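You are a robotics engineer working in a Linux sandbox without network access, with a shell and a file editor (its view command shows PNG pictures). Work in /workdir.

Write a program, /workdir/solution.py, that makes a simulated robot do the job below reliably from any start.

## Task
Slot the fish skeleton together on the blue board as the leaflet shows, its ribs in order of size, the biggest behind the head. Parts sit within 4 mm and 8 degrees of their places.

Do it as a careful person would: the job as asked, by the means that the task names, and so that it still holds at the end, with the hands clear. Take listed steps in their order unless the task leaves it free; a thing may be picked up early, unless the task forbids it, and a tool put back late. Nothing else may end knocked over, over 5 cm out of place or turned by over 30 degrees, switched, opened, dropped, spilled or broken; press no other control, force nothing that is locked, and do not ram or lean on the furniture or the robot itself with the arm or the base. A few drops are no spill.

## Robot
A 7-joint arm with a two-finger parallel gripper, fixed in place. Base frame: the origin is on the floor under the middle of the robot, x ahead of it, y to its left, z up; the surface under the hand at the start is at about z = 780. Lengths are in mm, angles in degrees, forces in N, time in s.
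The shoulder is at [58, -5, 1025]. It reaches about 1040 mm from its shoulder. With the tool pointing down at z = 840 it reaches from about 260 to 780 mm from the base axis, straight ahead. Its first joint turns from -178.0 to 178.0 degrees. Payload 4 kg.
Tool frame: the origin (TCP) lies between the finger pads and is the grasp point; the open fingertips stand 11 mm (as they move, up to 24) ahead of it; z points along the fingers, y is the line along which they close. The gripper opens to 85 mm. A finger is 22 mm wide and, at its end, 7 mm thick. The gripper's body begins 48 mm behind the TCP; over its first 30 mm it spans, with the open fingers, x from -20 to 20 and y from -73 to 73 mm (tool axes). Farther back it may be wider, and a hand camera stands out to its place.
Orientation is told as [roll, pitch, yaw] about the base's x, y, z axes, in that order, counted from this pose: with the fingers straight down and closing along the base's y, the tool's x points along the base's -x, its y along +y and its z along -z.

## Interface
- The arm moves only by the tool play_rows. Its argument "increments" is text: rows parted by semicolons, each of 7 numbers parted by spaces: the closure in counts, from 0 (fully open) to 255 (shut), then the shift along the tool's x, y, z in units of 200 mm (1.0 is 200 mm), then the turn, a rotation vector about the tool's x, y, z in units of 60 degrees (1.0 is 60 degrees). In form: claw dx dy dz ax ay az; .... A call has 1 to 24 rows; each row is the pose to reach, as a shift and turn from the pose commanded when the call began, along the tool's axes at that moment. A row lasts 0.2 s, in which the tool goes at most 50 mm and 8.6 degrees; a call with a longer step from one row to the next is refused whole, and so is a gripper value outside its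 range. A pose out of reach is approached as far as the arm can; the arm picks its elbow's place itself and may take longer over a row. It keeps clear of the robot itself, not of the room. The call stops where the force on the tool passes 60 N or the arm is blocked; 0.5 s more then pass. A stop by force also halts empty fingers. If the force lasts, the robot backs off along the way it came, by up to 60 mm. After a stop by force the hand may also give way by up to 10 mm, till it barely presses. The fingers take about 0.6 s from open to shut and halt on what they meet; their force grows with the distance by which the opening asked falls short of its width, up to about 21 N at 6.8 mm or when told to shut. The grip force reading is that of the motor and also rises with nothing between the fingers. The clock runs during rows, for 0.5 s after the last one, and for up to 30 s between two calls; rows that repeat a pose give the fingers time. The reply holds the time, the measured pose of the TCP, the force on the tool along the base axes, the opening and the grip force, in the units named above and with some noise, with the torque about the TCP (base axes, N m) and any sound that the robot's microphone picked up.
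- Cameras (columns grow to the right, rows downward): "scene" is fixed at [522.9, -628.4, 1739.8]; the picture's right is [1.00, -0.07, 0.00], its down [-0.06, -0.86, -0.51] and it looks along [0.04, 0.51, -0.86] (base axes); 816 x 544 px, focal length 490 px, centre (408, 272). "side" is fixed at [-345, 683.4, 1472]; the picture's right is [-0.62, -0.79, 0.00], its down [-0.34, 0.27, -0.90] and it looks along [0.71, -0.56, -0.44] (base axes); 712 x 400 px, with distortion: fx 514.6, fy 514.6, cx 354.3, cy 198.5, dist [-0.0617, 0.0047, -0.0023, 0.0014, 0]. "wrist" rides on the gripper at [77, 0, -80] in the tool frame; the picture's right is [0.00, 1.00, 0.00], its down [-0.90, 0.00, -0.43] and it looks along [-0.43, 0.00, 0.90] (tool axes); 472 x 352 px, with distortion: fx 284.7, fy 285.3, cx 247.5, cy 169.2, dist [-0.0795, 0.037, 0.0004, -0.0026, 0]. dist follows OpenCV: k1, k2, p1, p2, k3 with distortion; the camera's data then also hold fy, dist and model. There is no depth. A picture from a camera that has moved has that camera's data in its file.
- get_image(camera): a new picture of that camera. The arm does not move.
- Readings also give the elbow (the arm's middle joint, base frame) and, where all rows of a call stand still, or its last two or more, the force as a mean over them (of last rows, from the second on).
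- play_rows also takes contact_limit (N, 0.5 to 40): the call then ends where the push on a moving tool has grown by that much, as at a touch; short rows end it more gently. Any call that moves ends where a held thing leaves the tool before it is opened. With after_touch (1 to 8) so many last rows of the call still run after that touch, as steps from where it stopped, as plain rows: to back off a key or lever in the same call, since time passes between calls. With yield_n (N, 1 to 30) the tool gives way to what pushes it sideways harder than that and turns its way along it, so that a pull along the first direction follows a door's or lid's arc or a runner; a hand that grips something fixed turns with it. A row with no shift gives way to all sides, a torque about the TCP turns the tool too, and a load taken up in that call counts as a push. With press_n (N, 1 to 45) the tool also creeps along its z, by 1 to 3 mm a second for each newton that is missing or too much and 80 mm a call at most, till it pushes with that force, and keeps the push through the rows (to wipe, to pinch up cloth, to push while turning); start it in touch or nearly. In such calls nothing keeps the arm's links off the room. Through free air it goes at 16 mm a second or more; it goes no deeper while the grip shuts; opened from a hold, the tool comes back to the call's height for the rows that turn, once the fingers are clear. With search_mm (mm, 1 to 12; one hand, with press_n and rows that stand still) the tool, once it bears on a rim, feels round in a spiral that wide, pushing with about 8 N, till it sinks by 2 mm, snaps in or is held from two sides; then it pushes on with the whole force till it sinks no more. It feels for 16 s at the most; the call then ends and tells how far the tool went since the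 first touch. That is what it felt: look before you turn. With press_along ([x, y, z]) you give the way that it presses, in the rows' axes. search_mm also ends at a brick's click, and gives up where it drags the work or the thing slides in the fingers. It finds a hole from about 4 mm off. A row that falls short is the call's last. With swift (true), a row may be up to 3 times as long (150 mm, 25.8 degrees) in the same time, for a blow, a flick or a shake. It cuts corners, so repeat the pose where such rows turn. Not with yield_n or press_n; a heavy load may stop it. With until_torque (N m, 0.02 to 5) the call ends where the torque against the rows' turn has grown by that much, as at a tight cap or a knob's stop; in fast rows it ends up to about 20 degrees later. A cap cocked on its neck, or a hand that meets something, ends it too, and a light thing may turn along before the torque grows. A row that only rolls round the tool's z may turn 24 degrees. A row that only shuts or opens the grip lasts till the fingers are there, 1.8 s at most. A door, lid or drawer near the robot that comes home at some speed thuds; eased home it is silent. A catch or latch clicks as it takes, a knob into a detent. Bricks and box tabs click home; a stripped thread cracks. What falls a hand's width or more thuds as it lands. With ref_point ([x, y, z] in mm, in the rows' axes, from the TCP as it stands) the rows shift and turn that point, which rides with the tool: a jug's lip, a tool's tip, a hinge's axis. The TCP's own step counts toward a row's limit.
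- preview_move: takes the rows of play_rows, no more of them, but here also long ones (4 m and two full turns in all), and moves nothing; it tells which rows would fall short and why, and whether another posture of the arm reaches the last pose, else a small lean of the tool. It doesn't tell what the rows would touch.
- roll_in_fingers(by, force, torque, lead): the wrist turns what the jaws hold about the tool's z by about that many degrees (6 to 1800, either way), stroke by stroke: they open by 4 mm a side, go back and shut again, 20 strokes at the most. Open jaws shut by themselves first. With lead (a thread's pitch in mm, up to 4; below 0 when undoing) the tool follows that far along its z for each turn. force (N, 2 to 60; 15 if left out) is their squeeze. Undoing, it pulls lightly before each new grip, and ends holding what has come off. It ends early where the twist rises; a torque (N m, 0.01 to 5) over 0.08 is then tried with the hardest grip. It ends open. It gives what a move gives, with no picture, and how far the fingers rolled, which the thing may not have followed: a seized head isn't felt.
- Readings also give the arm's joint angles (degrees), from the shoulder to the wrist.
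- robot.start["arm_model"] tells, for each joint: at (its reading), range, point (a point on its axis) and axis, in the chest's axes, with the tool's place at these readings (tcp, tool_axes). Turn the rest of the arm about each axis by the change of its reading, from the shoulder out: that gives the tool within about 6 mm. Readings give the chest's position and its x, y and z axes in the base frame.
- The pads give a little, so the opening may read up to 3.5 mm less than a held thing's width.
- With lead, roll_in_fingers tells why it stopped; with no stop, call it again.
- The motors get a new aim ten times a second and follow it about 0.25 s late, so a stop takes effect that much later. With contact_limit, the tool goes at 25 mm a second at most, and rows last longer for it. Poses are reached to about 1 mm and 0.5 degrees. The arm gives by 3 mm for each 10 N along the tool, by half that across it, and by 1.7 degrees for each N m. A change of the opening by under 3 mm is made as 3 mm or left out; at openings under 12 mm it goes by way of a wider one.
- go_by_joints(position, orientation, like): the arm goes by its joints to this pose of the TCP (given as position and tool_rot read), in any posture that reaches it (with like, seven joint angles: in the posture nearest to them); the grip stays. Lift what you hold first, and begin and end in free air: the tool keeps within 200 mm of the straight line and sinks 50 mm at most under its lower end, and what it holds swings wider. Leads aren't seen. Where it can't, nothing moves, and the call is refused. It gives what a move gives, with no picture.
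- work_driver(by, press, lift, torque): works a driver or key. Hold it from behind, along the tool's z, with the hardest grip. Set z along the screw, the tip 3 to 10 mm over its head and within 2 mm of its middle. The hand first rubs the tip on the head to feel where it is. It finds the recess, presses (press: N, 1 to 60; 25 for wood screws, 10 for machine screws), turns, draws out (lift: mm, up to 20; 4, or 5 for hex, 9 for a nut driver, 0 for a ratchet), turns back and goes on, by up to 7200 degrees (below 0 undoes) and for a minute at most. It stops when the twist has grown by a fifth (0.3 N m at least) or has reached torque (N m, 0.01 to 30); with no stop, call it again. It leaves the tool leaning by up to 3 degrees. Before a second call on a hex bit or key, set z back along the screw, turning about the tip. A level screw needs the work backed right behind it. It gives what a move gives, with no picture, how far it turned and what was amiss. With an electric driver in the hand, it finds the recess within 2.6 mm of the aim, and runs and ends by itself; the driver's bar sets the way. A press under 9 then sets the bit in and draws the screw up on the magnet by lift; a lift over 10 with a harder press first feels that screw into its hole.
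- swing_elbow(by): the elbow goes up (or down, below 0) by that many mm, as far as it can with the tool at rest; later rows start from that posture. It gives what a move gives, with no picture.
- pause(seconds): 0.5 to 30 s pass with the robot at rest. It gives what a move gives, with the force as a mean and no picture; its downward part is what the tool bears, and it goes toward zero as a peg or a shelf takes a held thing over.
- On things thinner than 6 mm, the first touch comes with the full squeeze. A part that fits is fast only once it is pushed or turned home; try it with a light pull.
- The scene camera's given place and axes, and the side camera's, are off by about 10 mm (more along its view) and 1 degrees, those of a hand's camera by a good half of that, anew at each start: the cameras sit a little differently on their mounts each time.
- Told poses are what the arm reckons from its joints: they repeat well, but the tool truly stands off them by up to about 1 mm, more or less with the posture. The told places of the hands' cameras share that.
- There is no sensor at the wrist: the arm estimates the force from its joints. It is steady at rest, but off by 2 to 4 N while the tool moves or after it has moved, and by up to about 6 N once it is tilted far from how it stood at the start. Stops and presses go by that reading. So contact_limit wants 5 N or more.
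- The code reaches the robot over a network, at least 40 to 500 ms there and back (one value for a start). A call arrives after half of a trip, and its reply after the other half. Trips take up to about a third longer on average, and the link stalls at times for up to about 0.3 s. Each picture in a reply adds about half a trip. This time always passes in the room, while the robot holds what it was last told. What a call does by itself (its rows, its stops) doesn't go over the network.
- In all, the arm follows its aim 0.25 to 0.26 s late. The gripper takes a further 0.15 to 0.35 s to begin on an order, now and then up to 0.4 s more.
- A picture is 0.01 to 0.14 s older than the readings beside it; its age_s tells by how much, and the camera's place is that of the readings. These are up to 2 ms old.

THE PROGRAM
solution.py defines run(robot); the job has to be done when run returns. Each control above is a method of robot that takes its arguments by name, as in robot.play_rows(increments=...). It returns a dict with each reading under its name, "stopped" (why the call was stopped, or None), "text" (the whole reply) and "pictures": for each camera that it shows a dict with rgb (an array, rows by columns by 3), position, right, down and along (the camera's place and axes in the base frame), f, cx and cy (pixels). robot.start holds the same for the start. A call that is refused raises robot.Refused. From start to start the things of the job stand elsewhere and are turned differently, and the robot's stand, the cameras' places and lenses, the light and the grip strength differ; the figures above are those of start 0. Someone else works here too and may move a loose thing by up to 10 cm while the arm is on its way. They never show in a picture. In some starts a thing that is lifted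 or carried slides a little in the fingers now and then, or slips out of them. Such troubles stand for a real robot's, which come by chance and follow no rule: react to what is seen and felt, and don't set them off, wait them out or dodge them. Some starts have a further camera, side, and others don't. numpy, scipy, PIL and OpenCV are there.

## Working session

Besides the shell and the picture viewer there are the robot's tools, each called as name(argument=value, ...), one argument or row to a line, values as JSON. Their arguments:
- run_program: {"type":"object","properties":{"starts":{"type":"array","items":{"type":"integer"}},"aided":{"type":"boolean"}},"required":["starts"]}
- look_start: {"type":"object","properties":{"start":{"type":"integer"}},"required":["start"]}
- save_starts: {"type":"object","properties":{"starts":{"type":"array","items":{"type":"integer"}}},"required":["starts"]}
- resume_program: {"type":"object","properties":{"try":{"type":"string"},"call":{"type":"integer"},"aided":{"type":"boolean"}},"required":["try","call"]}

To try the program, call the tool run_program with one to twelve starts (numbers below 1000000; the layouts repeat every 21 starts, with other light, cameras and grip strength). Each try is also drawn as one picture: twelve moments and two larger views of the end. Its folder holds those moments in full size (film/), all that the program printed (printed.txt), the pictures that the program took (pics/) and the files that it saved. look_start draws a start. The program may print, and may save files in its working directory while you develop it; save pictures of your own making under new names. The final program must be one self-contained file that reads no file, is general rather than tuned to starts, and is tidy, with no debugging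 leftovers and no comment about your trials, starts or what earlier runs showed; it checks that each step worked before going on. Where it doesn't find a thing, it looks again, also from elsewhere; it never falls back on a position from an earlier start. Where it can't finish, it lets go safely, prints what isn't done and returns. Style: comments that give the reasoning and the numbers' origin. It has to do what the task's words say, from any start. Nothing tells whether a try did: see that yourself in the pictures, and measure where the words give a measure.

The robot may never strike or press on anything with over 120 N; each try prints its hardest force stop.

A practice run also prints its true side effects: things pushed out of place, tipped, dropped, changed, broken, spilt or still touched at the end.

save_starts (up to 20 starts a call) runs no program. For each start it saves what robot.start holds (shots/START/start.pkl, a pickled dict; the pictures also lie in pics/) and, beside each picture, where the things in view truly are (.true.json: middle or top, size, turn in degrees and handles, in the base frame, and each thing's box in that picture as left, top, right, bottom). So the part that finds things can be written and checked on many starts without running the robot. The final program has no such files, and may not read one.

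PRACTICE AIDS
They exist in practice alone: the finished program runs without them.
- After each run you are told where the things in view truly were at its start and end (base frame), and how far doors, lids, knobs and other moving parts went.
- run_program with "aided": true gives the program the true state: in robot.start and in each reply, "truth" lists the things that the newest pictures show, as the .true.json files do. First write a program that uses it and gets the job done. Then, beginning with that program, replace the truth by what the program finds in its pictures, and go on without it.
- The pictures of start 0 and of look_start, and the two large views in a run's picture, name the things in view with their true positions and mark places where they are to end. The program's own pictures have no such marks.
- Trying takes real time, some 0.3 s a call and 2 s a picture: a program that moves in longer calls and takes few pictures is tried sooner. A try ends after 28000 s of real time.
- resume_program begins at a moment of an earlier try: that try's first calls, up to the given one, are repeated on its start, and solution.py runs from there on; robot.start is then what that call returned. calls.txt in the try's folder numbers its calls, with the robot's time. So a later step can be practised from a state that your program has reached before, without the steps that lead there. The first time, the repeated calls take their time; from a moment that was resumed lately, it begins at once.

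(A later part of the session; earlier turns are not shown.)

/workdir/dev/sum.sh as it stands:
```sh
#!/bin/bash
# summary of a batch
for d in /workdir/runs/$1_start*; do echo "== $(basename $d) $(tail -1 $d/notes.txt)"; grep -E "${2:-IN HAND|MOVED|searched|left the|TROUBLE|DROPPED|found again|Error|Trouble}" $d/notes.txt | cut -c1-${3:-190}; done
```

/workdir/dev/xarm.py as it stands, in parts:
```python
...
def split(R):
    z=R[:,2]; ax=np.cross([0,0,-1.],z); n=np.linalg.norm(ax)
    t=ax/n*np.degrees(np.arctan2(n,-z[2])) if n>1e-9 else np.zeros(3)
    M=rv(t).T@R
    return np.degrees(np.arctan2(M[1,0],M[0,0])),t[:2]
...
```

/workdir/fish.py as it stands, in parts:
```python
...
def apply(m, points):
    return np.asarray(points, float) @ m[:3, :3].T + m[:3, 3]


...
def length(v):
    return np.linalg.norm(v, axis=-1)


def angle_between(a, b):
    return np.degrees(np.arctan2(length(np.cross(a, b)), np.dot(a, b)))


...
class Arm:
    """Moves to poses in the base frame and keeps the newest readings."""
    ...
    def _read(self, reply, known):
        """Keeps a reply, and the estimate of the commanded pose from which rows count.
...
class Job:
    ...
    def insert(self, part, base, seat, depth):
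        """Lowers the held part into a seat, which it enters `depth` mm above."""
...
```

```bash
cd /workdir && sed -n 1,200p runs/016_start11/notes.txt | grep -n -E "^\[(8[0-9]|9[0-9]|10[0-9]|11[0-9]) |\[(8[0-9]|9[0-9]|10[0-9]|11[0-9])\]" | cut -c1-220; cat dev/trace.py; echo; dev/sum.sh 016 "grip |MOVED|searched|left the|TROUBLE|FOUND|not found|drag |lay down|GAVE|NOT DONE|Error|Trouble|gauged" 200 | sed -n '/start12/,/start19/p' | head -60
```

```text
40:   [83] TRUTH HELD plywood seaweed [-0.53  0.6  36.  ] at [664. 353. 821.] yaw -72.0 tilt 0
41:[83 176s] gripped 6.00 6.00 (0.60, 1.00, 1.10)
42:[87 187s] follow board [-0.    0.04] -0.01 1.00
43:[90 194s] follow board [0.   0.39] -0.32 0.60
44:[92 198s] entered 0.00 6.15 (-0.80, -0.50, -0.10) False
45:[93 199s] pushed 0.15 (-1.20, 0.80, 6.40) False
46:   [94] TRUTH LEFT plywood seaweed at [530. -75. 821.] yaw 90.0 tilt 0 [785.0, 857.0]
47:[97 205s] follow board [ 1.1  -0.53] 0.28 0.99
48:[97 205s] seen seaweed 0.41 0.47 1.00
49:[97 205s] grip seaweed faces [-0.1   0.   -0.99] [-0.99  0.    0.1 ] 11.00 (46.62, 4.90, board)
50:[99 212s] follow block of 4 ribs [ 0.55 -1.  ] 0.11 0.56
51:   [103] TRUTH HELD plywood seaweed [-2.91 -1.99 35.08] at [ 711. -405.  823.] yaw -110.0 tilt 4
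52:[103 220s] gripped 8.00 6.00 (2.90, 1.00, 4.50)
53:   [104] TRUTH MOVED fish rib 122 [ 669. -286.  846.] -111.0 -> [ 710. -302.  827.] -111.0 tilt 79
54:   [104] TRUTH MOVED fish rib 77 [ 656. -321.  823.] -111.0 -> [ 658. -323.  824.] -110.0 tilt 2
55:   [104] TRUTH MOVED fish rib 131 [ 642. -357.  851.] -111.0 -> [ 669. -367.  845.] -109.0 tilt 35
56:   [104] TRUTH MOVED fish rib 104 [ 629. -393.  837.] -111.0 -> [ 632. -394.  837.] -111.0 tilt 1
57:   [104] TRUTH MOVED slotted block [ 679. -351.  789.] -111.0 -> [ 681. -351.  789.] -110.0 tilt 0
58:   [105] TRUTH MOVED fish rib 122 [ 710. -302.  827.] -111.0 -> [ 705. -300.  824.] -111.0 tilt 93
59:   [105] TRUTH MOVED fish rib 77 [ 658. -323.  824.] -110.0 -> [ 656. -322.  823.] -110.0 tilt 0
60:   [105] TRUTH MOVED fish rib 131 [ 669. -367.  845.] -109.0 -> [ 682. -372.  825.] -109.0 tilt 93
61:[106 226s] follow board [-0.   -0.01] 0.06 0.93
62:   [108] TRUTH IN HAND plywood seaweed [-2.91 -1.99 35.08] -> [-3.39  0.56 35.24] yaw -90.0 tilt 0
63:[109 234s] follow board [ 0.   -0.59] -0.01 0.96
64:[111 237s] entered 0.00 6.27 (0.40, 0.90, -0.60) False
65:[112 238s] pushed -1.93 (1.80, 1.50, 0.20) False
66:   [113] TRUTH LEFT plywood seaweed at [634.  75. 821.] yaw -90.0 tilt 0 [785.0, 857.0]
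67:[117 248s] follow board [-0.13  0.59] -0.04 0.98
68:[117 248s] seen seaweed 0.22 0.56 1.00
69:[119 252s] follow strip [ 0.12 -0.3 ] 0.05 0.98
70:[119 252s] grip backbone faces [ 0. -0. -1.] [1. 0. 0.] 0.00 (3.21, 8.00, board)
import sys,pickle,numpy as np
from scipy.spatial.transform import Rotation
np.set_printoptions(precision=1,suppress=True,linewidth=200)
run,a,b,name=sys.argv[1],int(sys.argv[2]),int(sys.argv[3]),sys.argv[4]
size=int(sys.argv[5]) if len(sys.argv)>5 else None
L=pickle.load(open(f'/workdir/runs/{run}/log.pkl','rb'))
for n,k,kw,o in L:
    if 'position' in o: last=o
    if a<=n<=b:
        R=Rotation.from_euler('xyz',last['tool_rot'],degrees=True).as_matrix()@np.diag([-1.,1,-1]); p=np.array(last['position'])
        T=[t for t in o.get('truth',[]) if name in t['name'] and (size is None or size in t['size'])]
        T.sort(key=lambda t:np.linalg.norm(np.array(t['centre'])-p))
        t=T[0] if T else None
        print(n,k[:4],o.get('time_s'),'rows',kw.get('increments','').count(';')+1,p,np.array(last['tool_rot']),'w',last['width'],last['gripper_force'],np.array(last['wrist_force']), '|',(t['centre'],t['yaw'],t['tilt'],t['foot_top_z'],R.T@(np.array(t['centre'])-p)) if t else None)

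== 016_start12 real time 1832 s, cpu 186 s
[37 91s] grip prop faces [ 0. -0. -1.] [1. 0. 0.] 0.00 (3.12, 8.00, board)
[56 131s] grip prop faces [ 0.1  -0.   -0.99] [0.99 0.   0.1 ] 0.00 (3.39, 8.00, board)
[75 169s] grip seaweed faces [ 0.  0. -1.] [-1.  0.  0.] 0.00 (3.71, 8.00, board)
[95 215s] grip seaweed faces [ 0.07 -0.   -1.  ] [1.   0.   0.07] 4.50 (23.91, 3.01, board)
   [103] TEXT ['heard: thud', 'stopped in row 18: the held thing left the tool; the commanded pose is now the measured one']
[103 237s] TROUBLE it slipped out of the fingers
   [104] TRUTH MOVED plywood seaweed [689. -16. 787.] -98.0 -> [688. -17. 783.] -101.0 tilt 90
[123 278s] FOUND seaweed [683.68 -17.47 788.82] [687.04 -17.48 782.4 ] [ 0.98 -0.2   0.01] [-0.01 -0.    1.  ] (0.91, 0.91, 0.62, 0.64)
[123 278s] drag seaweed [687.04 -17.48 809.4 ] [ 0. -0. -1.] [12.5  21.65  0.  ] 12
[150 343s] FOUND seaweed [693.83   4.21 888.99] [697.36   1.65 782.22] [ 0.98 -0.21  0.  ] [-0.  0.  1.] (0.97, 0.36, 0.28, 0.29)
[150 343s] drag seaweed [697.36   1.65 809.22] [ 0. -0. -1.] [ -4.34 -24.62   0.  ] 2
[177 411s] FOUND seaweed [687.28 -20.82 886.51] [692.26 -22.07 782.31] [ 0.98 -0.21 -0.  ] [ 0. -0.  1.] (0.94, 0.23, 0.43, 0.34)
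[177 411s] drag seaweed [692.26 -22.07 809.31] [ 0. -0. -1.] [ 4.34 24.62  0.  ] 1
[204 476s] FOUND seaweed [691.85   3.7  889.04] [696.47   1.83 782.45] [ 0.98 -0.21 -0.  ] [0.   0.01 1.  ] (0.97, 0.43, 0.28, 0.38)
[204 476s] drag seaweed [696.47   1.83 809.45] [ 0. -0. -1.] [ -4.34 -24.62   0.  ] 2
[229 538s] FOUND seaweed [684.48 -20.21 894.7 ] [692.18 -21.76 782.08] [ 0.98 -0.21 -0.  ] [0. 0. 1.] (0.98, 0.35, 0.21, 0.33)
[229 538s] drag seaweed [692.18 -21.76 809.08] [ 0. -0. -1.] [ 4.34 24.62  0.  ] 1
[254 601s] FOUND seaweed [689.36   4.22 895.78] [696.75   1.95 782.07] [ 0.98 -0.21 -0.  ] [ 0. -0.  1.] (0.96, 0.20, 0.06, 0.28)
[254 601s] drag seaweed [696.75   1.95 809.07] [ 0. -0. -1.] [ -4.34 -24.62   0.  ] 2
[283 670s] FOUND seaweed [687.31 -20.84 886.62] [692.6  -23.03 782.29] [ 0.98 -0.2  -0.01] [ 0.01 -0.    1.  ] (0.94, 0.41, 0.38, 0.45)
[283 670s] drag seaweed [692.6  -23.03 809.29] [ 0. -0. -1.] [ 4.34 24.62  0.  ] 1
[310 736s] FOUND seaweed [692.26   2.18 887.68] [696.85  -0.33 782.25] [ 0.98 -0.21  0.  ] [-0.  0.  1.] (0.96, 0.38, 0.38, 0.32)
[310 736s] drag seaweed [696.85  -0.33 809.25] [ 0. -0. -1.] [ -4.34 -24.62   0.  ] 2
[339 805s] FOUND seaweed [687.46 -22.23 888.07] [692.2  -23.11 782.03] [ 0.98 -0.21 -0.  ] [0. 0. 1.] (0.96, 0.27, 0.37, 0.40)
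[339 805s] drag seaweed [692.2  -23.11 809.03] [ 0. -0. -1.] [ 4.34 24.62  0.  ] 1
[364 867s] FOUND seaweed [692.23   2.31 888.58] [696.5   -0.3  782.27] [ 0.98 -0.21 -0.  ] [0. 0. 1.] (0.96, 0.29, 0.40, 0.35)
[364 867s] drag seaweed [696.5   -0.3  809.27] [ 0. -0. -1.] [ -4.34 -24.62   0.  ] 2
[391 930s] FOUND seaweed [687.15 -21.81 887.25] [691.98 -23.12 782.35] [ 0.98 -0.2  -0.  ] [ 0. -0.  1.] (0.94, 0.29, 0.34, 0.35)
[391 930s] drag seaweed [691.98 -23.12 809.35] [ 0. -0. -1.] [ 4.34 24.62  0.  ] 1
[418 998s] FOUND seaweed [691.87   1.65 889.48] [696.35  -0.43 782.12] [ 0.98 -0.21 -0.  ] [0. 0. 1.] (0.96, 0.43, 0.27, 0.40)
[418 998s] drag seaweed [696.35  -0.43 809.12] [ 0. -0. -1.] [ -4.34 -24.62   0.  ] 2
[445 1062s] FOUND seaweed [686.82 -22.74 886.35] [691.31 -23.95 782.14] [ 0.98 -0.21 -0.  ] [0. 0. 1.] (0.95, 0.44, 0.43, 0.36)
[445 1062s] drag seaweed [691.31 -23.95 809.14] [ 0. -0. -1.] [ 4.34 24.62  0.  ] 2
[474 1132s] FOUND seaweed [688.76   0.93 897.14] [696.45  -1.59 782.3 ] [ 0.98 -0.21  0.  ] [-0. -0.  1.] (0.95, 0.33, 0.25, 0.31)
[474 1132s] GAVE UP seaweed
[476 1140s] grip backbone faces [ 0. -0. -1.] [1. 0. 0.] 0.00 (3.43, 8.00, board)
[495 1180s] grip rib 1 faces [ 0. -0. -1.] [1. 0. 0.] 0.00 (3.86, 8.00, board)
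[515 1220s] grip rib 2 faces [ 0. -0. -1.] [1. 0. 0.] 0.00 (4.44, 8.00, board)
[534 1260s] grip rib 3 faces [ 0. -0. -1.] [1. 0. 0.] 0.00 (3.52, 8.00, board)
[554 1302s] grip rib 4 faces [ 0. -0. -1.] [1. 0. 0.] 0.00 (4.03, 8.00, board)
[574 1343s] grip rib 5 faces [ 0. -0. -1.] [1. 0. 0.] 0.00 (4.07, 8.00, board)
[593 1382s] grip rib 6 faces [ 0. -0. -1.] [1. 0. 0.] 0.00 (5.65, 8.00, board)
[612 1424s] grip rib 7 faces [ 0. -0. -1.] [1. 0. 0.] 0.00 (4.58, 8.00, board)
[631 1464s] grip rib 8 faces [ 0. -0. -1.] [1. 0. 0.] 0.00 (2.63, 8.00, board)
[650 1503s] grip rib 9 faces [ 0. -0. -1.] [1. 0. 0.] 0.00 (6.74, 8.00, board)
   [658] TEXT ['heard: thud', 'stopped in row 9: the held thing left the tool; the commanded pose is now the measured one']
[658 1525s] TROUBLE it slipped out of the fingers
   [659] TRUTH MOVED fish rib 68 [572. 191. 832.] -114.0 -> [588. 229. 801.] 64.0 tilt 90
[680 1570s] FOUND seaweed [692.54  -1.54 788.1 ] [696.46  -1.6  782.25] [ 0.98 -0.21 -0.  ] [0. 0. 1.] (0.92, 0.96, 0.93, 0.92)
[691 1599s] not found rib 9 [860.63 -24.38 818.66] [861.14 -34.34 822.26] [-0.3   0.88  0.37] [0.96 0.27 0.12] (0.44, 0.28, 0.37, 0.47)
[700 1624s] FOUND rib 9 [ 924.23 -170.5   838.1 ] [ 922.94 -179.53  839.69] [-0.35  0.85  0.39] [-0.94 -0.29 -0.2 ] (0.56, 0.44, 0.43, 0.53)
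[700 1624s] grip rib 9 faces [ 0.17 -0.   -0.98] [0.98 0.   0.17] -3.00 (12.85, 8.00, board)
   [704] TRUTH MOVED leaflet [ 992. -159.  913.] -70.0 -> [1005. -158.  913.] -72.0 tilt 0
[706 1643s] TROUBLE the fingers didn't get the rib 9
[730 1696s] FOUND seaweed [692.69  -0.85 788.04] [696.36  -1.7  782.17] [ 0.98 -0.21 -0.  ] [0. 0. 1.] (0.98, 0.98, 0.94)
[741 1726s] FOUND rib 9 [588.52 232.28 804.33] [587.64 229.23 800.52] [0.39 0.92 0.  ] [ 0.01  0.   -1.  ] (0.97, 0.99, 1.00, 0.99)
[741 1726s] drag rib 9 [587.64 229.23 827.52] [ 0. -0. -1.] [-23.49  -8.55   0.  ] 18
   [748] TRUTH MOVED fish rib 68 [576. 225. 801.] 128.0 -> [573. 224. 801.] 72.0 tilt 90
[768 1796s] FOUND seaweed [691.31   0.09 890.69] [696.31  -1.64 782.43] [ 0.98 -0.21 -0.  ] [0. 0. 1.] (0.98, 0.35, 0.36, 0.32)
```

View /workdir/runs/016_start11/film.png

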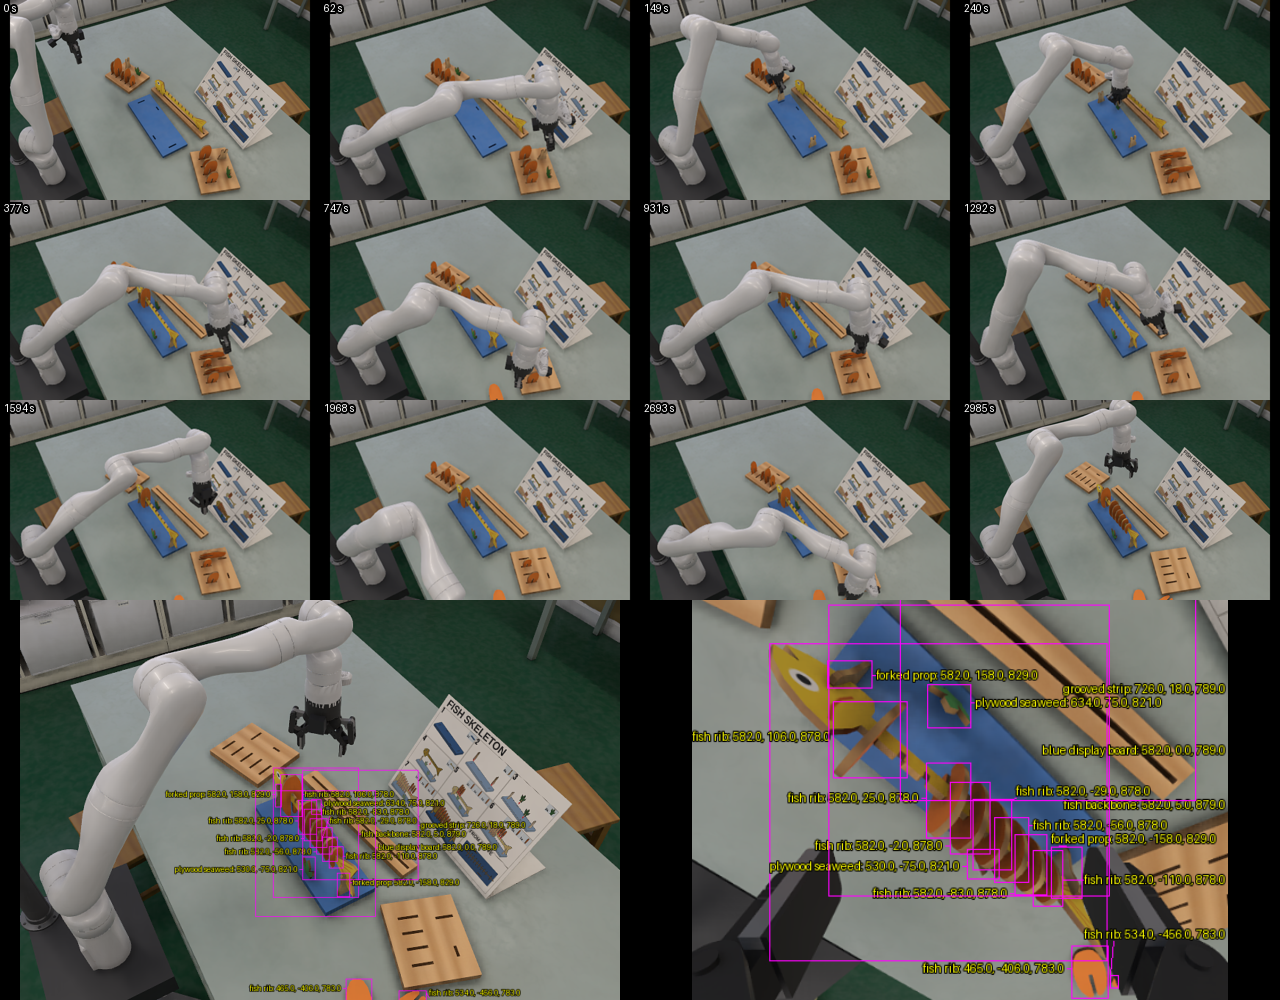

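```bash
cd /workdir && tail -42 runs/016_start12/notes.txt | cut -c1-220; cat dev/plan_all.py dev/tw.py; python dev/trace.py 016_start11 100 106 seaweed
```

```text
  File "/workdir/fish.py", line 1790, in place
    if not self.advance(scene.held or part, scene.held in (None, part), failures):
           ~~~~~~~~~~~~^^^^^^^^^^^^^^^^^^^^^^^^^^^^^^^^^^^^^^^^^^^^^^^^^^^^^^^^^^
  File "/workdir/fish.py", line 1771, in advance
    self.pick(part, planner, *plan)
    ~~~~~~~~~^^^^^^^^^^^^^^^^^^^^^^
  File "/workdir/fish.py", line 1622, in pick
    self.come_over(base, on_base @ pose((0, 0, -BACK)), opening)
    ~~~~~~~~~~~~~~^^^^^^^^^^^^^^^^^^^^^^^^^^^^^^^^^^^^^^^^^^^^^^
  File "/workdir/fish.py", line 1607, in come_over
    scene.go(base.place @ tool, opening, stay_up=True)
    ~~~~~~~~^^^^^^^^^^^^^^^^^^^^^^^^^^^^^^^^^^^^^^^^^^
  File "/workdir/fish.py", line 1031, in go
    arm.move(*ends, *([] if stay_up else [goal]), opening=opening)
    ~~~~~~~~^^^^^^^^^^^^^^^^^^^^^^^^^^^^^^^^^^^^^^^^^^^^^^^^^^^^^^
  File "/workdir/fish.py", line 631, in move
    raise Trouble("the arm stopped on its way: %s" % (self.reply["stopped"] or "out of reach"))
fish.Trouble: the arm stopped on its way: out of reach

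During handling of the above exception, another exception occurred:

Traceback (most recent call last):
  File "/workdir/dev/wrap.py", line 55, in run
    try: (main or fish.run)(spy)
         ~~~~~~~~~~~~~~~~~~^^^^^
  File "/workdir/fish.py", line 1836, in run
    Job(robot).run()
    ~~~~~~~~~~~~~~^^
  File "/workdir/fish.py", line 1822, in run
    if not self.place(part):
           ~~~~~~~~~~^^^^^^
  File "/workdir/fish.py", line 1800, in place
    self.recover(trouble)
    ~~~~~~~~~~~~^^^^^^^^^
  File "/workdir/fish.py", line 1811, in recover
    arm.move(arm.within_reach(arm.aim @ pose((0, 0, -BACK))), step=12)
    ~~~~~~~~^^^^^^^^^^^^^^^^^^^^^^^^^^^^^^^^^^^^^^^^^^^^^^^^^^^^^^^^^^
  File "/workdir/fish.py", line 631, in move
    raise Trouble("the arm stopped on its way: %s" % (self.reply["stopped"] or "out of reach"))
fish.Trouble: the arm stopped on its way: out of reach

real time 1832 s, cpu 186 s
import sys; sys.path.insert(0,'/workdir'); sys.path.insert(0,'/workdir/dev')
from tw import *
import fish,time
class R: pass
def world(s):
    r=R(); r.start=start(s); arm=Arm(r); sc=Scene(r,arm); B=bases(s)
    if 'board' not in B: return None
    sc.board.place,sc.strip.place=B['board'],B['strip']
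    for blk,n,hs in zip(sc.blocks,(5,4),((95,140,68,113,86),(122,77,131,104))):
        blk.place=B[n]
        for h,seat in zip(hs,blk.slots): sc.parts.append(Part('rib %d'%h,RIBS[(140-h)//9],blk,seat))
    if abs(wrap(yaw_of(sc.board.place) - yaw_of(sc.strip.place))) > 90: sc.board.place = sc.board.place @ flat(yaw=180)
    sc.parts.sort(key=lambda part: ([PROP, WEED, SPINE, *RIBS].index(part.plate), apply(inverse(sc.board.place), part.middle)[0]))
    p=sc.board.place; y=np.sign(apply(inverse(p),[0,0,0])[1])
    sc.table.plate=Plate([apply(p,[(-800,y*240,0),(800,y*240,0),(800,-y*600,0),(-800,-y*600,0)])[:,:2]],2,TABLE,TABLE,flat(z=779))
    return sc
if __name__=='__main__':
  for s in range(21):
    sc=world(s)
    if sc is None: print(s,'no board'); continue
    out=[]; t0=time.time()
    for part in sc.parts:
        pl=Planner(sc,part,True); N=[]; fish.note=lambda *a:N.append(a)
        plan=pl.pick()
        if plan is None: out.append(part.name+' NONE'); part.put(sc.board,sc.final_seats(part)[0][0]); continue
        g,across,op=plan; along=np.degrees(np.arctan2(g.tool[0,2],-g.tool[2,2])); t=pl.target(g,g.tool)
        if abs(along)>0.1 or across or N[0][-1][1]<6: out.append('%s %.0f/%.1f r%.1f'%(part.name,along,across,N[0][-1][1]))
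        part.put(t[1],t[2])
    print(s,'%.1fs'%(time.time()-t0),' | '.join(out))
from fish import *
import json,glob,pickle
def things(s):
    T={}
    for f in glob.glob(f'/workdir/shots/{s%21}/pics/*.true.json'):
        for t in json.load(open(f))['things']: T[(t['name'],tuple(t['centre']))]=t
    return list(T.values())
def bases(s):
    T=things(s); out={}
    rib={int(t['size'][2]):t for t in T if t['name']=='fish rib'}
    for n,hs in ((5,(95,140,68,113,86)),(4,(122,77,131,104))):
        c=np.mean([rib[h]['centre'] for h in hs],0); yaw=rib[hs[0]]['yaw']
        out[n]=flat(c[0],c[1],798,yaw)@flat(0,32)
    t=[t for t in T if t['name']=='fish backbone'][0]
    out['strip']=flat(*t['centre'][:2],798,t['yaw'])@flat(4)
    b=[t for t in T if t['name']=='blue display board']
    if b: out['board']=flat(*b[0]['centre'][:2],798,b[0]['yaw'])
    return out
def bodies(s):
    B=bases(s); out=[]
    for n,hs in ((5,(95,140,68,113,86)),(4,(122,77,131,104))):
        out+=[(block_plate(n),B[n]),(PROP,B[n]@flat(-45,50,-13,90)),(WEED,B[n]@flat(40,50,-13))]
        out+=[(RIBS[(140-h)//9],B[n]@flat(38*(k-(n-1)/2),-32,-13,90)) for k,h in enumerate(hs)]
    out+=[(STRIP,B['strip']),(SPINE,B['strip']@flat(z=-13))]
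    if 'board' in B: out.append((BOARD,B['board']))
    return out
def start(s): return pickle.load(open(f'/workdir/shots/{s}/start.pkl','rb'))
STARTS=list(range(24))+[31,42,43,52]
100 play 212.9 rows 2 [ 700.9 -406.6  970.1] [  14.8    4.9 -109.1] w 22.0 0.2 [-0.3  3.  -0.2] | ([712.0, -406.0, 821.0], -111.0, 0, [785.0, 857.0], array([ -8.6, -28.1, 146.6]))
101 play 216.7 rows 10 [ 700.3 -406.6  890.9] [  11.4    6.1 -109.5] w 22.0 0.1 [1.  1.8 1.1] | ([712.0, -406.0, 821.0], -111.0, 0, [785.0, 857.0], array([-3. , -3.2, 70.7]))
102 play 218.8 rows 5 [ 708.3 -405.2  856. ] [  10.8    6.2 -109.6] w 22.0 0.1 [0.2 2.5 2.6] | ([712.0, -406.0, 821.0], -111.0, 0, [785.0, 857.0], array([-3.3, -2.8, 34.9]))
103 play 220.2 rows 2 [ 706.8 -404.3  858. ] [  10.1    6.  -109.6] w 8.0 25.9 [2.9 1.  4.5] | ([711.0, -405.0, 823.0], -110.0, 4, [787.0, 859.0], array([-2.9, -2. , 35.1]))
104 play 222.2 rows 7 [ 700.4 -402.5  881. ] [  11.1    6.  -109.5] w 6.0 24.9 [-0.7  1.7 -2.9] | ([707.0, -404.0, 846.0], -111.0, 11, [810.0, 882.0], array([-2.9, -0.1, 35.5]))
105 play 226.5 rows 18 [ 632.9   74.6 1018.2] [ -0.1   6.3 -90. ] w 6.0 24.5 [-0.1  0.1 -1.3] | ([633.0, 75.0, 983.0], -90.0, 0, [947.0, 1019.0], array([-3.5,  0.2, 35. ]))
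106 get_ None rows 1 [ 632.9   74.6 1018.2] [ -0.1   6.3 -90. ] w 6.0 24.5 [-0.1  0.1 -1.3] | ([633.0, 75.0, 983.0], -90.0, 0, [947.0, 1019.0], array([-3.5,  0.2, 35. ]))
```

```bash
cd /workdir && grep -v -E "follow|seen |IN HAND" runs/016_start12/notes.txt | sed -n '/^\[768/,/Traceback/p' | cut -c1-260; python - <<'E'
import pickle
L=pickle.load(open('/workdir/runs/016_start12/log.pkl','rb'))
for n,k,kw,o in L[-4:]:
    print(n,k,{a:(b if a!='increments' else b.count(';')+1) for a,b in kw.items()},o.get('position'),o.get('tool_rot'),o.get('joint angles'), [l for l in o['text'].split('\n') if 'reach' in l])
print([k for k in L[-1][3]])
E
```

```text
[768 1796s] FOUND seaweed [691.31   0.09 890.69] [696.31  -1.64 782.43] [ 0.98 -0.21 -0.  ] [0. 0. 1.] (0.98, 0.35, 0.36, 0.32)
[779 1825s] FOUND rib 9 [572.98 227.43 804.08] [572.07 223.69 800.37] [ 0.39  0.92 -0.  ] [ 0. -0. -1.] (1.00, 1.00, 1.00, 1.00)
[779 1825s] drag rib 9 [572.07 223.69 827.37] [ 0. -0. -1.] [23.49 -8.55  0.  ] 18
   [782] TRUTH HELD fish rib 68 [ 0.9   0.23 61.6 ] at [573. 224. 801.] yaw 72.0 tilt 90
   [784] TEXT ["stopped in row 8: the force on the tool changed by as much as was asked; the commanded pose now lies on the row's line, as far along as the tool got"]
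[784 1847s] on it [ 0.33 -0.19  0.33] (1.00, -1.40, -0.20)
[785 1849s] dragged [22.4 -7.  -0.1] (-0.40, -1.50, 5.60)
   [787] TRUTH LEFT fish rib 68 at [592. 217. 801.] yaw 60.0 tilt 90 [798.0, 804.0]
[806 1894s] FOUND seaweed [691.15   0.09 892.59] [696.3   -1.62 782.19] [ 0.98 -0.21 -0.  ] [0. 0. 1.] (0.98, 0.37, 0.36, 0.33)
[817 1924s] FOUND rib 9 [592.7  219.31 804.52] [591.85 216.75 800.51] [0.4  0.92 0.01] [ 0.03 -0.   -1.  ] (0.98, 0.98, 0.97, 0.96)
[817 1924s] drag rib 9 [591.85 216.75 827.51] [ 0. -0. -1.] [-25.   0.   0.] 18
   [820] TRUTH HELD fish rib 68 [ 0.31 -0.47 62.  ] at [592. 217. 801.] yaw 60.0 tilt 90
   [822] TEXT ["stopped in row 8: the force on the tool changed by as much as was asked; the commanded pose now lies on the row's line, as far along as the tool got"]
[822 1945s] on it [0.25 0.05 0.29] (0.90, -0.70, 0.70)
[823 1947s] dragged [-23.1  -0.4  -0.1] (3.90, 0.00, 3.00)
   [825] TRUTH LEFT fish rib 68 at [568. 216. 801.] yaw 79.0 tilt 90 [798.0, 804.0]
[844 1992s] FOUND seaweed [689.3    0.7  897.16] [696.27  -1.58 782.42] [ 0.98 -0.21 -0.  ] [0. 0. 1.] (0.96, 0.33, 0.29, 0.32)
[855 2020s] FOUND rib 9 [568.13 218.85 804.09] [567.7  216.03 800.15] [ 0.4   0.92 -0.01] [-0.01 -0.   -1.  ] (1.00, 0.98, 1.00, 0.98)
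[855 2020s] drag rib 9 [567.7  216.03 827.15] [ 0. -0. -1.] [  4.34 -24.62   0.  ] 18
   [858] TRUTH HELD fish rib 68 [ 0.22  0.19 61.7 ] at [568. 216. 801.] yaw 79.0 tilt 90
   [860] TEXT ["stopped in row 7: the force on the tool changed by as much as was asked; the commanded pose now lies on the row's line, as far along as the tool got"]
[860 2042s] on it [ 0.   -0.13  0.45] (-0.20, 0.10, 1.30)
   [861] TRUTH LEFT fish rib 68 at [572. 201. 801.] yaw -126.0 tilt 90 [798.0, 804.0]
[861 2044s] dragged [  5.1 -22.9   0.3] (1.60, 2.40, 6.30)
   [862] TRUTH MOVED fish rib 68 [572. 201. 801.] -126.0 -> [572. 200. 801.] 171.0 tilt 90
[882 2088s] FOUND seaweed [690.75   0.23 891.67] [696.28  -1.42 782.24] [ 0.98 -0.21  0.  ] [-0. -0.  1.] (0.98, 0.32, 0.37, 0.20)
[893 2117s] FOUND rib 9 [570.04 197.91 803.59] [571.22 199.17 800.4 ] [ 0.4   0.91 -0.01] [0. 0. 1.] (0.96, 0.95, 0.95, 0.97)
[893 2117s] drag rib 9 [571.22 199.17 827.4 ] [ 0. -0. -1.] [-19.15 -16.07   0.  ] 18
   [896] TRUTH HELD fish rib 68 [ 1.22 -0.62 61.9 ] at [572. 200. 801.] yaw 171.0 tilt 90
   [898] TEXT ["stopped in row 8: the force on the tool changed by as much as was asked; the commanded pose now lies on the row's line, as far along as the tool got"]
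[898 2139s] on it [-0.32  0.63  0.5 ] (0.30, -0.70, 0.80)
[899 2141s] dragged [-17.6 -15.8  -0.2] (2.70, 0.20, 5.80)
   [901] TRUTH LEFT fish rib 68 at [555. 184. 801.] yaw -133.0 tilt 90 [798.0, 804.0]
[920 2187s] FOUND seaweed [690.67   0.18 891.42] [696.3   -1.49 782.32] [ 0.98 -0.21 -0.  ] [ 0. -0.  1.] (0.98, 0.40, 0.26, 0.41)
[931 2215s] FOUND rib 9 [552.73 178.63 800.5 ] [554.12 183.66 800.57] [0.4  0.92 0.01] [-0.04  0.01  1.  ] (0.96, 0.95, 0.98, 0.96)
[931 2215s] grip rib 9 edges [ 0.   -0.74 -0.67] [ 0.   -0.67  0.74] 0 (51.12, 3.59, block of 4 ribs)
   [932] TEXT ['out of reach, approached as far as the arm can: row 11 (row 11: joint 6 at its end (1 is at the shoulder); short by 10.0 mm and 5.0 degrees)']
[932 2223s] TROUBLE the arm stopped on its way: out of reach
   [933] TEXT ['out of reach, approached as far as the arm can: row 1 (row 1: joint 6 at its end (1 is at the shoulder); short by 5.0 mm and 0.0 degrees)']
Traceback (most recent call last):
930 play_rows {'increments': 21} [485.3, 299.8, 986.3] [0.1, -20.2, -59.8] [69.8, 39.2, 44.3, 73.8, -6.2, 76.9, 89.2] []
931 get_image {'camera': 'wrist'} None None None []
932 play_rows {'increments': 13} [550.3, 227.7, 994.5] [-1.8, -36.3, -103.8] [44.0, 60.4, 33.1, 30.5, 0.0, 117.5, 55.5] ['out of reach, approached as far as the arm can: row 11 (row 11: joint 6 at its end (1 is at the shoulder); short by 10.0 mm and 5.0 degrees)']
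933 play_rows {'increments': 5} [550.3, 229.4, 997.9] [-1.2, -36.2, -104.2] [44.3, 60.2, 33.2, 30.3, 0.0, 117.6, 55.3] ['out of reach, approached as far as the arm can: row 1 (row 1: joint 6 at its end (1 is at the shoulder); short by 5.0 mm and 0.0 degrees)']
['stopped', 'text', 'time_s', 'position', 'tool_rot', 'wrist_force', 'moment', 'width', 'gripper_force', 'joint angles', 'elbow', 'out of reach, approached as far as the arm can', "joints allow a turn about the tool's z of", 'chest position', 'chest axes', 'truth', 'pictures']
```

```bash
cd /workdir && for r in 016_start19 016_start9; do grep -E "seen |NOT DONE" runs/$r/notes.txt | sed 's/^\[[0-9]* [0-9]*s\] seen//' | tr '\n' ';' | cut -c1-1500; echo; grep -E "follow" runs/$r/notes.txt | awk '{printf "%s ", $NF}'; echo; grep -E "grip " runs/$r/notes.txt | head -5; tail -1 runs/$r/notes.txt; done
python - <<'E'
import sys; sys.path.insert(0,'/workdir'); sys.path.insert(0,'/workdir/dev')
import pickle,numpy as np
from fish import *
np.set_printoptions(precision=1,suppress=True,linewidth=200)
for run in ('016_start19','016_start12','016_start11'):
    L=pickle.load(open(f'/workdir/runs/{run}/log.pkl','rb'))
    class R: start=L[0][3]
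    arm=Arm(R); out=[]
    for n,k,kw,o in L[3:]:
        if 'joint angles' in o:
            arm._read(o,False); tool=arm.tool
            line = apply(tool, (0, 0, -arm.hand_length)) - arm.shoulder; reach=length(line)
            left = np.array([-line[1], line[0], 0]) / length(line[:2])
            bend = np.arccos(min(1,(arm.fore ** 2 + reach ** 2 - arm.upper ** 2) / (2 * arm.fore * reach)))
            forearm = line * np.cos(bend) + np.cross(left, line) * np.sin(bend)
            hinge = np.cross(forearm, tool[:3, 2])
            out.append([n,*o['joint angles'],angle_between(hinge, left), angle_between(forearm, tool[:3, 2]),angle_between(hinge, -tool[:3, 1])])
    out=np.array(out)
    print(run,'j3 range',out[:,3].min(),out[:,3].max(),'j5',out[:,5].min(),out[:,5].max(),'j6 err',np.percentile(out[:,6]-out[:,9],[0,5,50,95,100]),'j7 err',np.percentile(np.abs(out[:,7])-out[:,10],[0,5,50,95,100]), 'j7 max',np.abs(out[:,7]).max())
    print(out[::len(out)//12][:,[0,3]].T)
E
```

```text
 prop 0.24 0.35 1.00; prop 0.00 0.00 0.00; prop 0.71 0.25 0.92; seaweed 0.60 0.46 1.00; seaweed 0.33 0.63 1.00; backbone 1.74 0.63 1.00; rib 1 0.24 0.33 1.00; rib 2 0.14 0.34 1.00; rib 3 0.29 0.57 1.00; rib 4 0.24 0.59 1.00; rib 5 0.51 0.74 0.96; rib 6 0.44 0.31 0.91; rib 7 0.22 0.23 1.00; rib 8 0.36 0.45 1.00; rib 9 0.09 0.14 1.00; prop 0.99 0.25 0.84; prop 0.00 0.00 0.00; seaweed 0.08 0.32 1.00; seaweed 0.02 0.28 1.00; backbone 0.52 0.82 0.98; rib 1 0.00 0.00 0.00; rib 2 0.20 0.40 1.00; rib 3 0.10 0.58 1.00; rib 4 0.20 0.76 1.00; rib 5 0.30 0.48 0.90; rib 6 0.21 0.32 0.97; rib 7 0.08 0.19 1.00; rib 8 0.24 0.28 0.85; rib 9 0.06 0.19 0.94; prop 0.91 0.29 1.00; rib 1 0.45 0.59 1.00;[329 732s] NOT DONE ();

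0.90 0.99 1.00 1.00 0.92 1.00 0.98 1.00 1.00 0.87 0.96 0.79 1.00 0.96 0.96 0.94 0.99 0.99 0.88 0.96 0.92 0.96 0.84 0.99 0.90 0.95 0.79 0.95 0.97 0.93 0.83 0.97 0.93 0.95 0.83 0.97 0.87 0.94 0.87 0.97 0.84 0.83 0.86 0.95 0.68 0.86 0.92 0.88 0.67 0.90 0.94 0.81 0.71 0.96 0.88 0.85 0.78 0.87 0.88 0.86 
[37 94s] grip prop faces [ 0. -0. -1.] [1. 0. 0.] 0.00 (3.11, 8.00, board)
[56 138s] grip prop faces [ 0.14 -0.   -0.99] [0.99 0.   0.14] 0.00 (6.65, 8.00, board)
[77 184s] grip seaweed faces [ 0.  0. -1.] [-1.  0.  0.] 0.00 (4.18, 8.00, board)
[101 240s] grip seaweed faces [ 0.69 -0.   -0.72] [0.72 0.   0.69] 5.00 (32.24, 3.87, board)
[134 314s] grip backbone faces [ 0.  0. -1.] [-1.  0.  0.] 0.00 (3.16, 8.00, board)
real time 784 s, cpu 34 s
 prop 0.26 0.97 1.00; prop 0.73 0.37 0.88; seaweed 0.75 0.31 1.00; seaweed 0.37 0.26 1.00; backbone 0.38 0.53 1.00; rib 1 0.05 0.15 1.00; rib 2 0.82 0.83 1.00; rib 3 0.17 0.38 0.82; rib 4 0.33 0.61 1.00; rib 5 0.34 0.55 0.90; rib 6 0.20 0.44 0.92; rib 7 0.13 0.26 0.97; rib 8 0.11 0.25 1.00; rib 9 0.10 0.07 1.00; prop 0.00 0.00 0.00; prop 1.00 0.23 0.84; seaweed 0.17 0.19 1.00; seaweed 0.12 0.15 1.00; backbone 0.50 0.46 0.98; rib 1 0.28 0.43 1.00; rib 2 0.31 0.97 1.00; rib 3 0.04 0.71 0.85; rib 4 0.27 0.99 1.00; rib 5 0.43 0.46 0.87; rib 6 0.11 0.50 1.00; rib 7 0.12 0.41 0.96; rib 8 0.09 0.31 0.98; rib 9 0.10 0.07 1.00; prop 0.90 0.29 0.76;[316 680s] NOT DONE ();

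0.90 1.00 0.81 1.00 0.84 1.00 1.00 1.00 0.88 0.98 0.79 1.00 0.82 0.99 0.98 0.99 0.98 0.85 0.98 0.96 0.93 0.85 0.98 0.91 0.96 0.80 0.98 0.99 0.95 0.81 0.96 0.91 0.95 0.88 0.98 0.81 0.95 0.98 0.96 0.81 0.92 0.89 0.96 0.82 0.89 0.94 0.89 0.79 0.92 0.92 0.83 0.73 0.97 0.94 0.89 0.78 0.95 0.94 0.94 
[37 90s] grip prop faces [ 0. -0. -1.] [1. 0. 0.] 0.00 (2.83, 8.00, board)
[56 128s] grip prop faces [ 0. -0. -1.] [1. 0. 0.] 0.00 (2.48, 8.00, board)
[79 174s] grip seaweed faces [ 0.  0. -1.] [-1.  0.  0.] 0.00 (3.67, 8.00, board)
[99 220s] grip seaweed faces [ 0.21 -0.   -0.98] [0.98 0.   0.21] 0.00 (7.82, 8.00, board)
[122 270s] grip backbone faces [ 0. -0. -1.] [1. 0. 0.] 0.00 (3.58, 8.00, board)
real time 739 s, cpu 37 s
016_start19 j3 range -18.3 49.9 j5 -36.0 11.5 j6 err [-4.6 -4.1  1.   3.5  5. ] j7 err [-23.3 -16.4  -2.2  13.9  16.7] j7 max 121.2
[[  3.   41.   66.   92.  116.  139.  164.  189.  215.  240.  265.  291.  316. ]
 [ 10.2   9.   16.9  36.6 -11.7   4.6  22.9  23.3  19.8  27.2  27.5  31.4  33.6]]
016_start12 j3 range -29.0 79.6 j5 -83.3 26.5 j6 err [-6.2 -0.1  5.9 16.  23.7] j7 err [-41.3 -25.3  10.   37.5  55.6] j7 max 118.5
[[  3.   80.  154.  234.  315.  396.  480.  544.  608.  677.  759.  845.  930. ]
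 [  0.   -5.    8.   21.   36.9  48.4  66.2  52.4  50.3  57.6  62.9  65.2  44.3]]
016_start11 j3 range -31.5 67.2 j5 -146.7 37.3 j6 err [-23.2  -0.1   0.2   4.    6.4] j7 err [-49.5 -14.3  -0.7   6.3  11.7] j7 max 129.5
[[   3.   103.   200.   306.   416.   532.   643.   749.   856.   969.  1075.  1180.  1267. ]
 [  16.3    7.1   11.8  -14.    27.5    1.6   10.    28.     8.2   -0.1   -0.5    0.6   16.2]]
```

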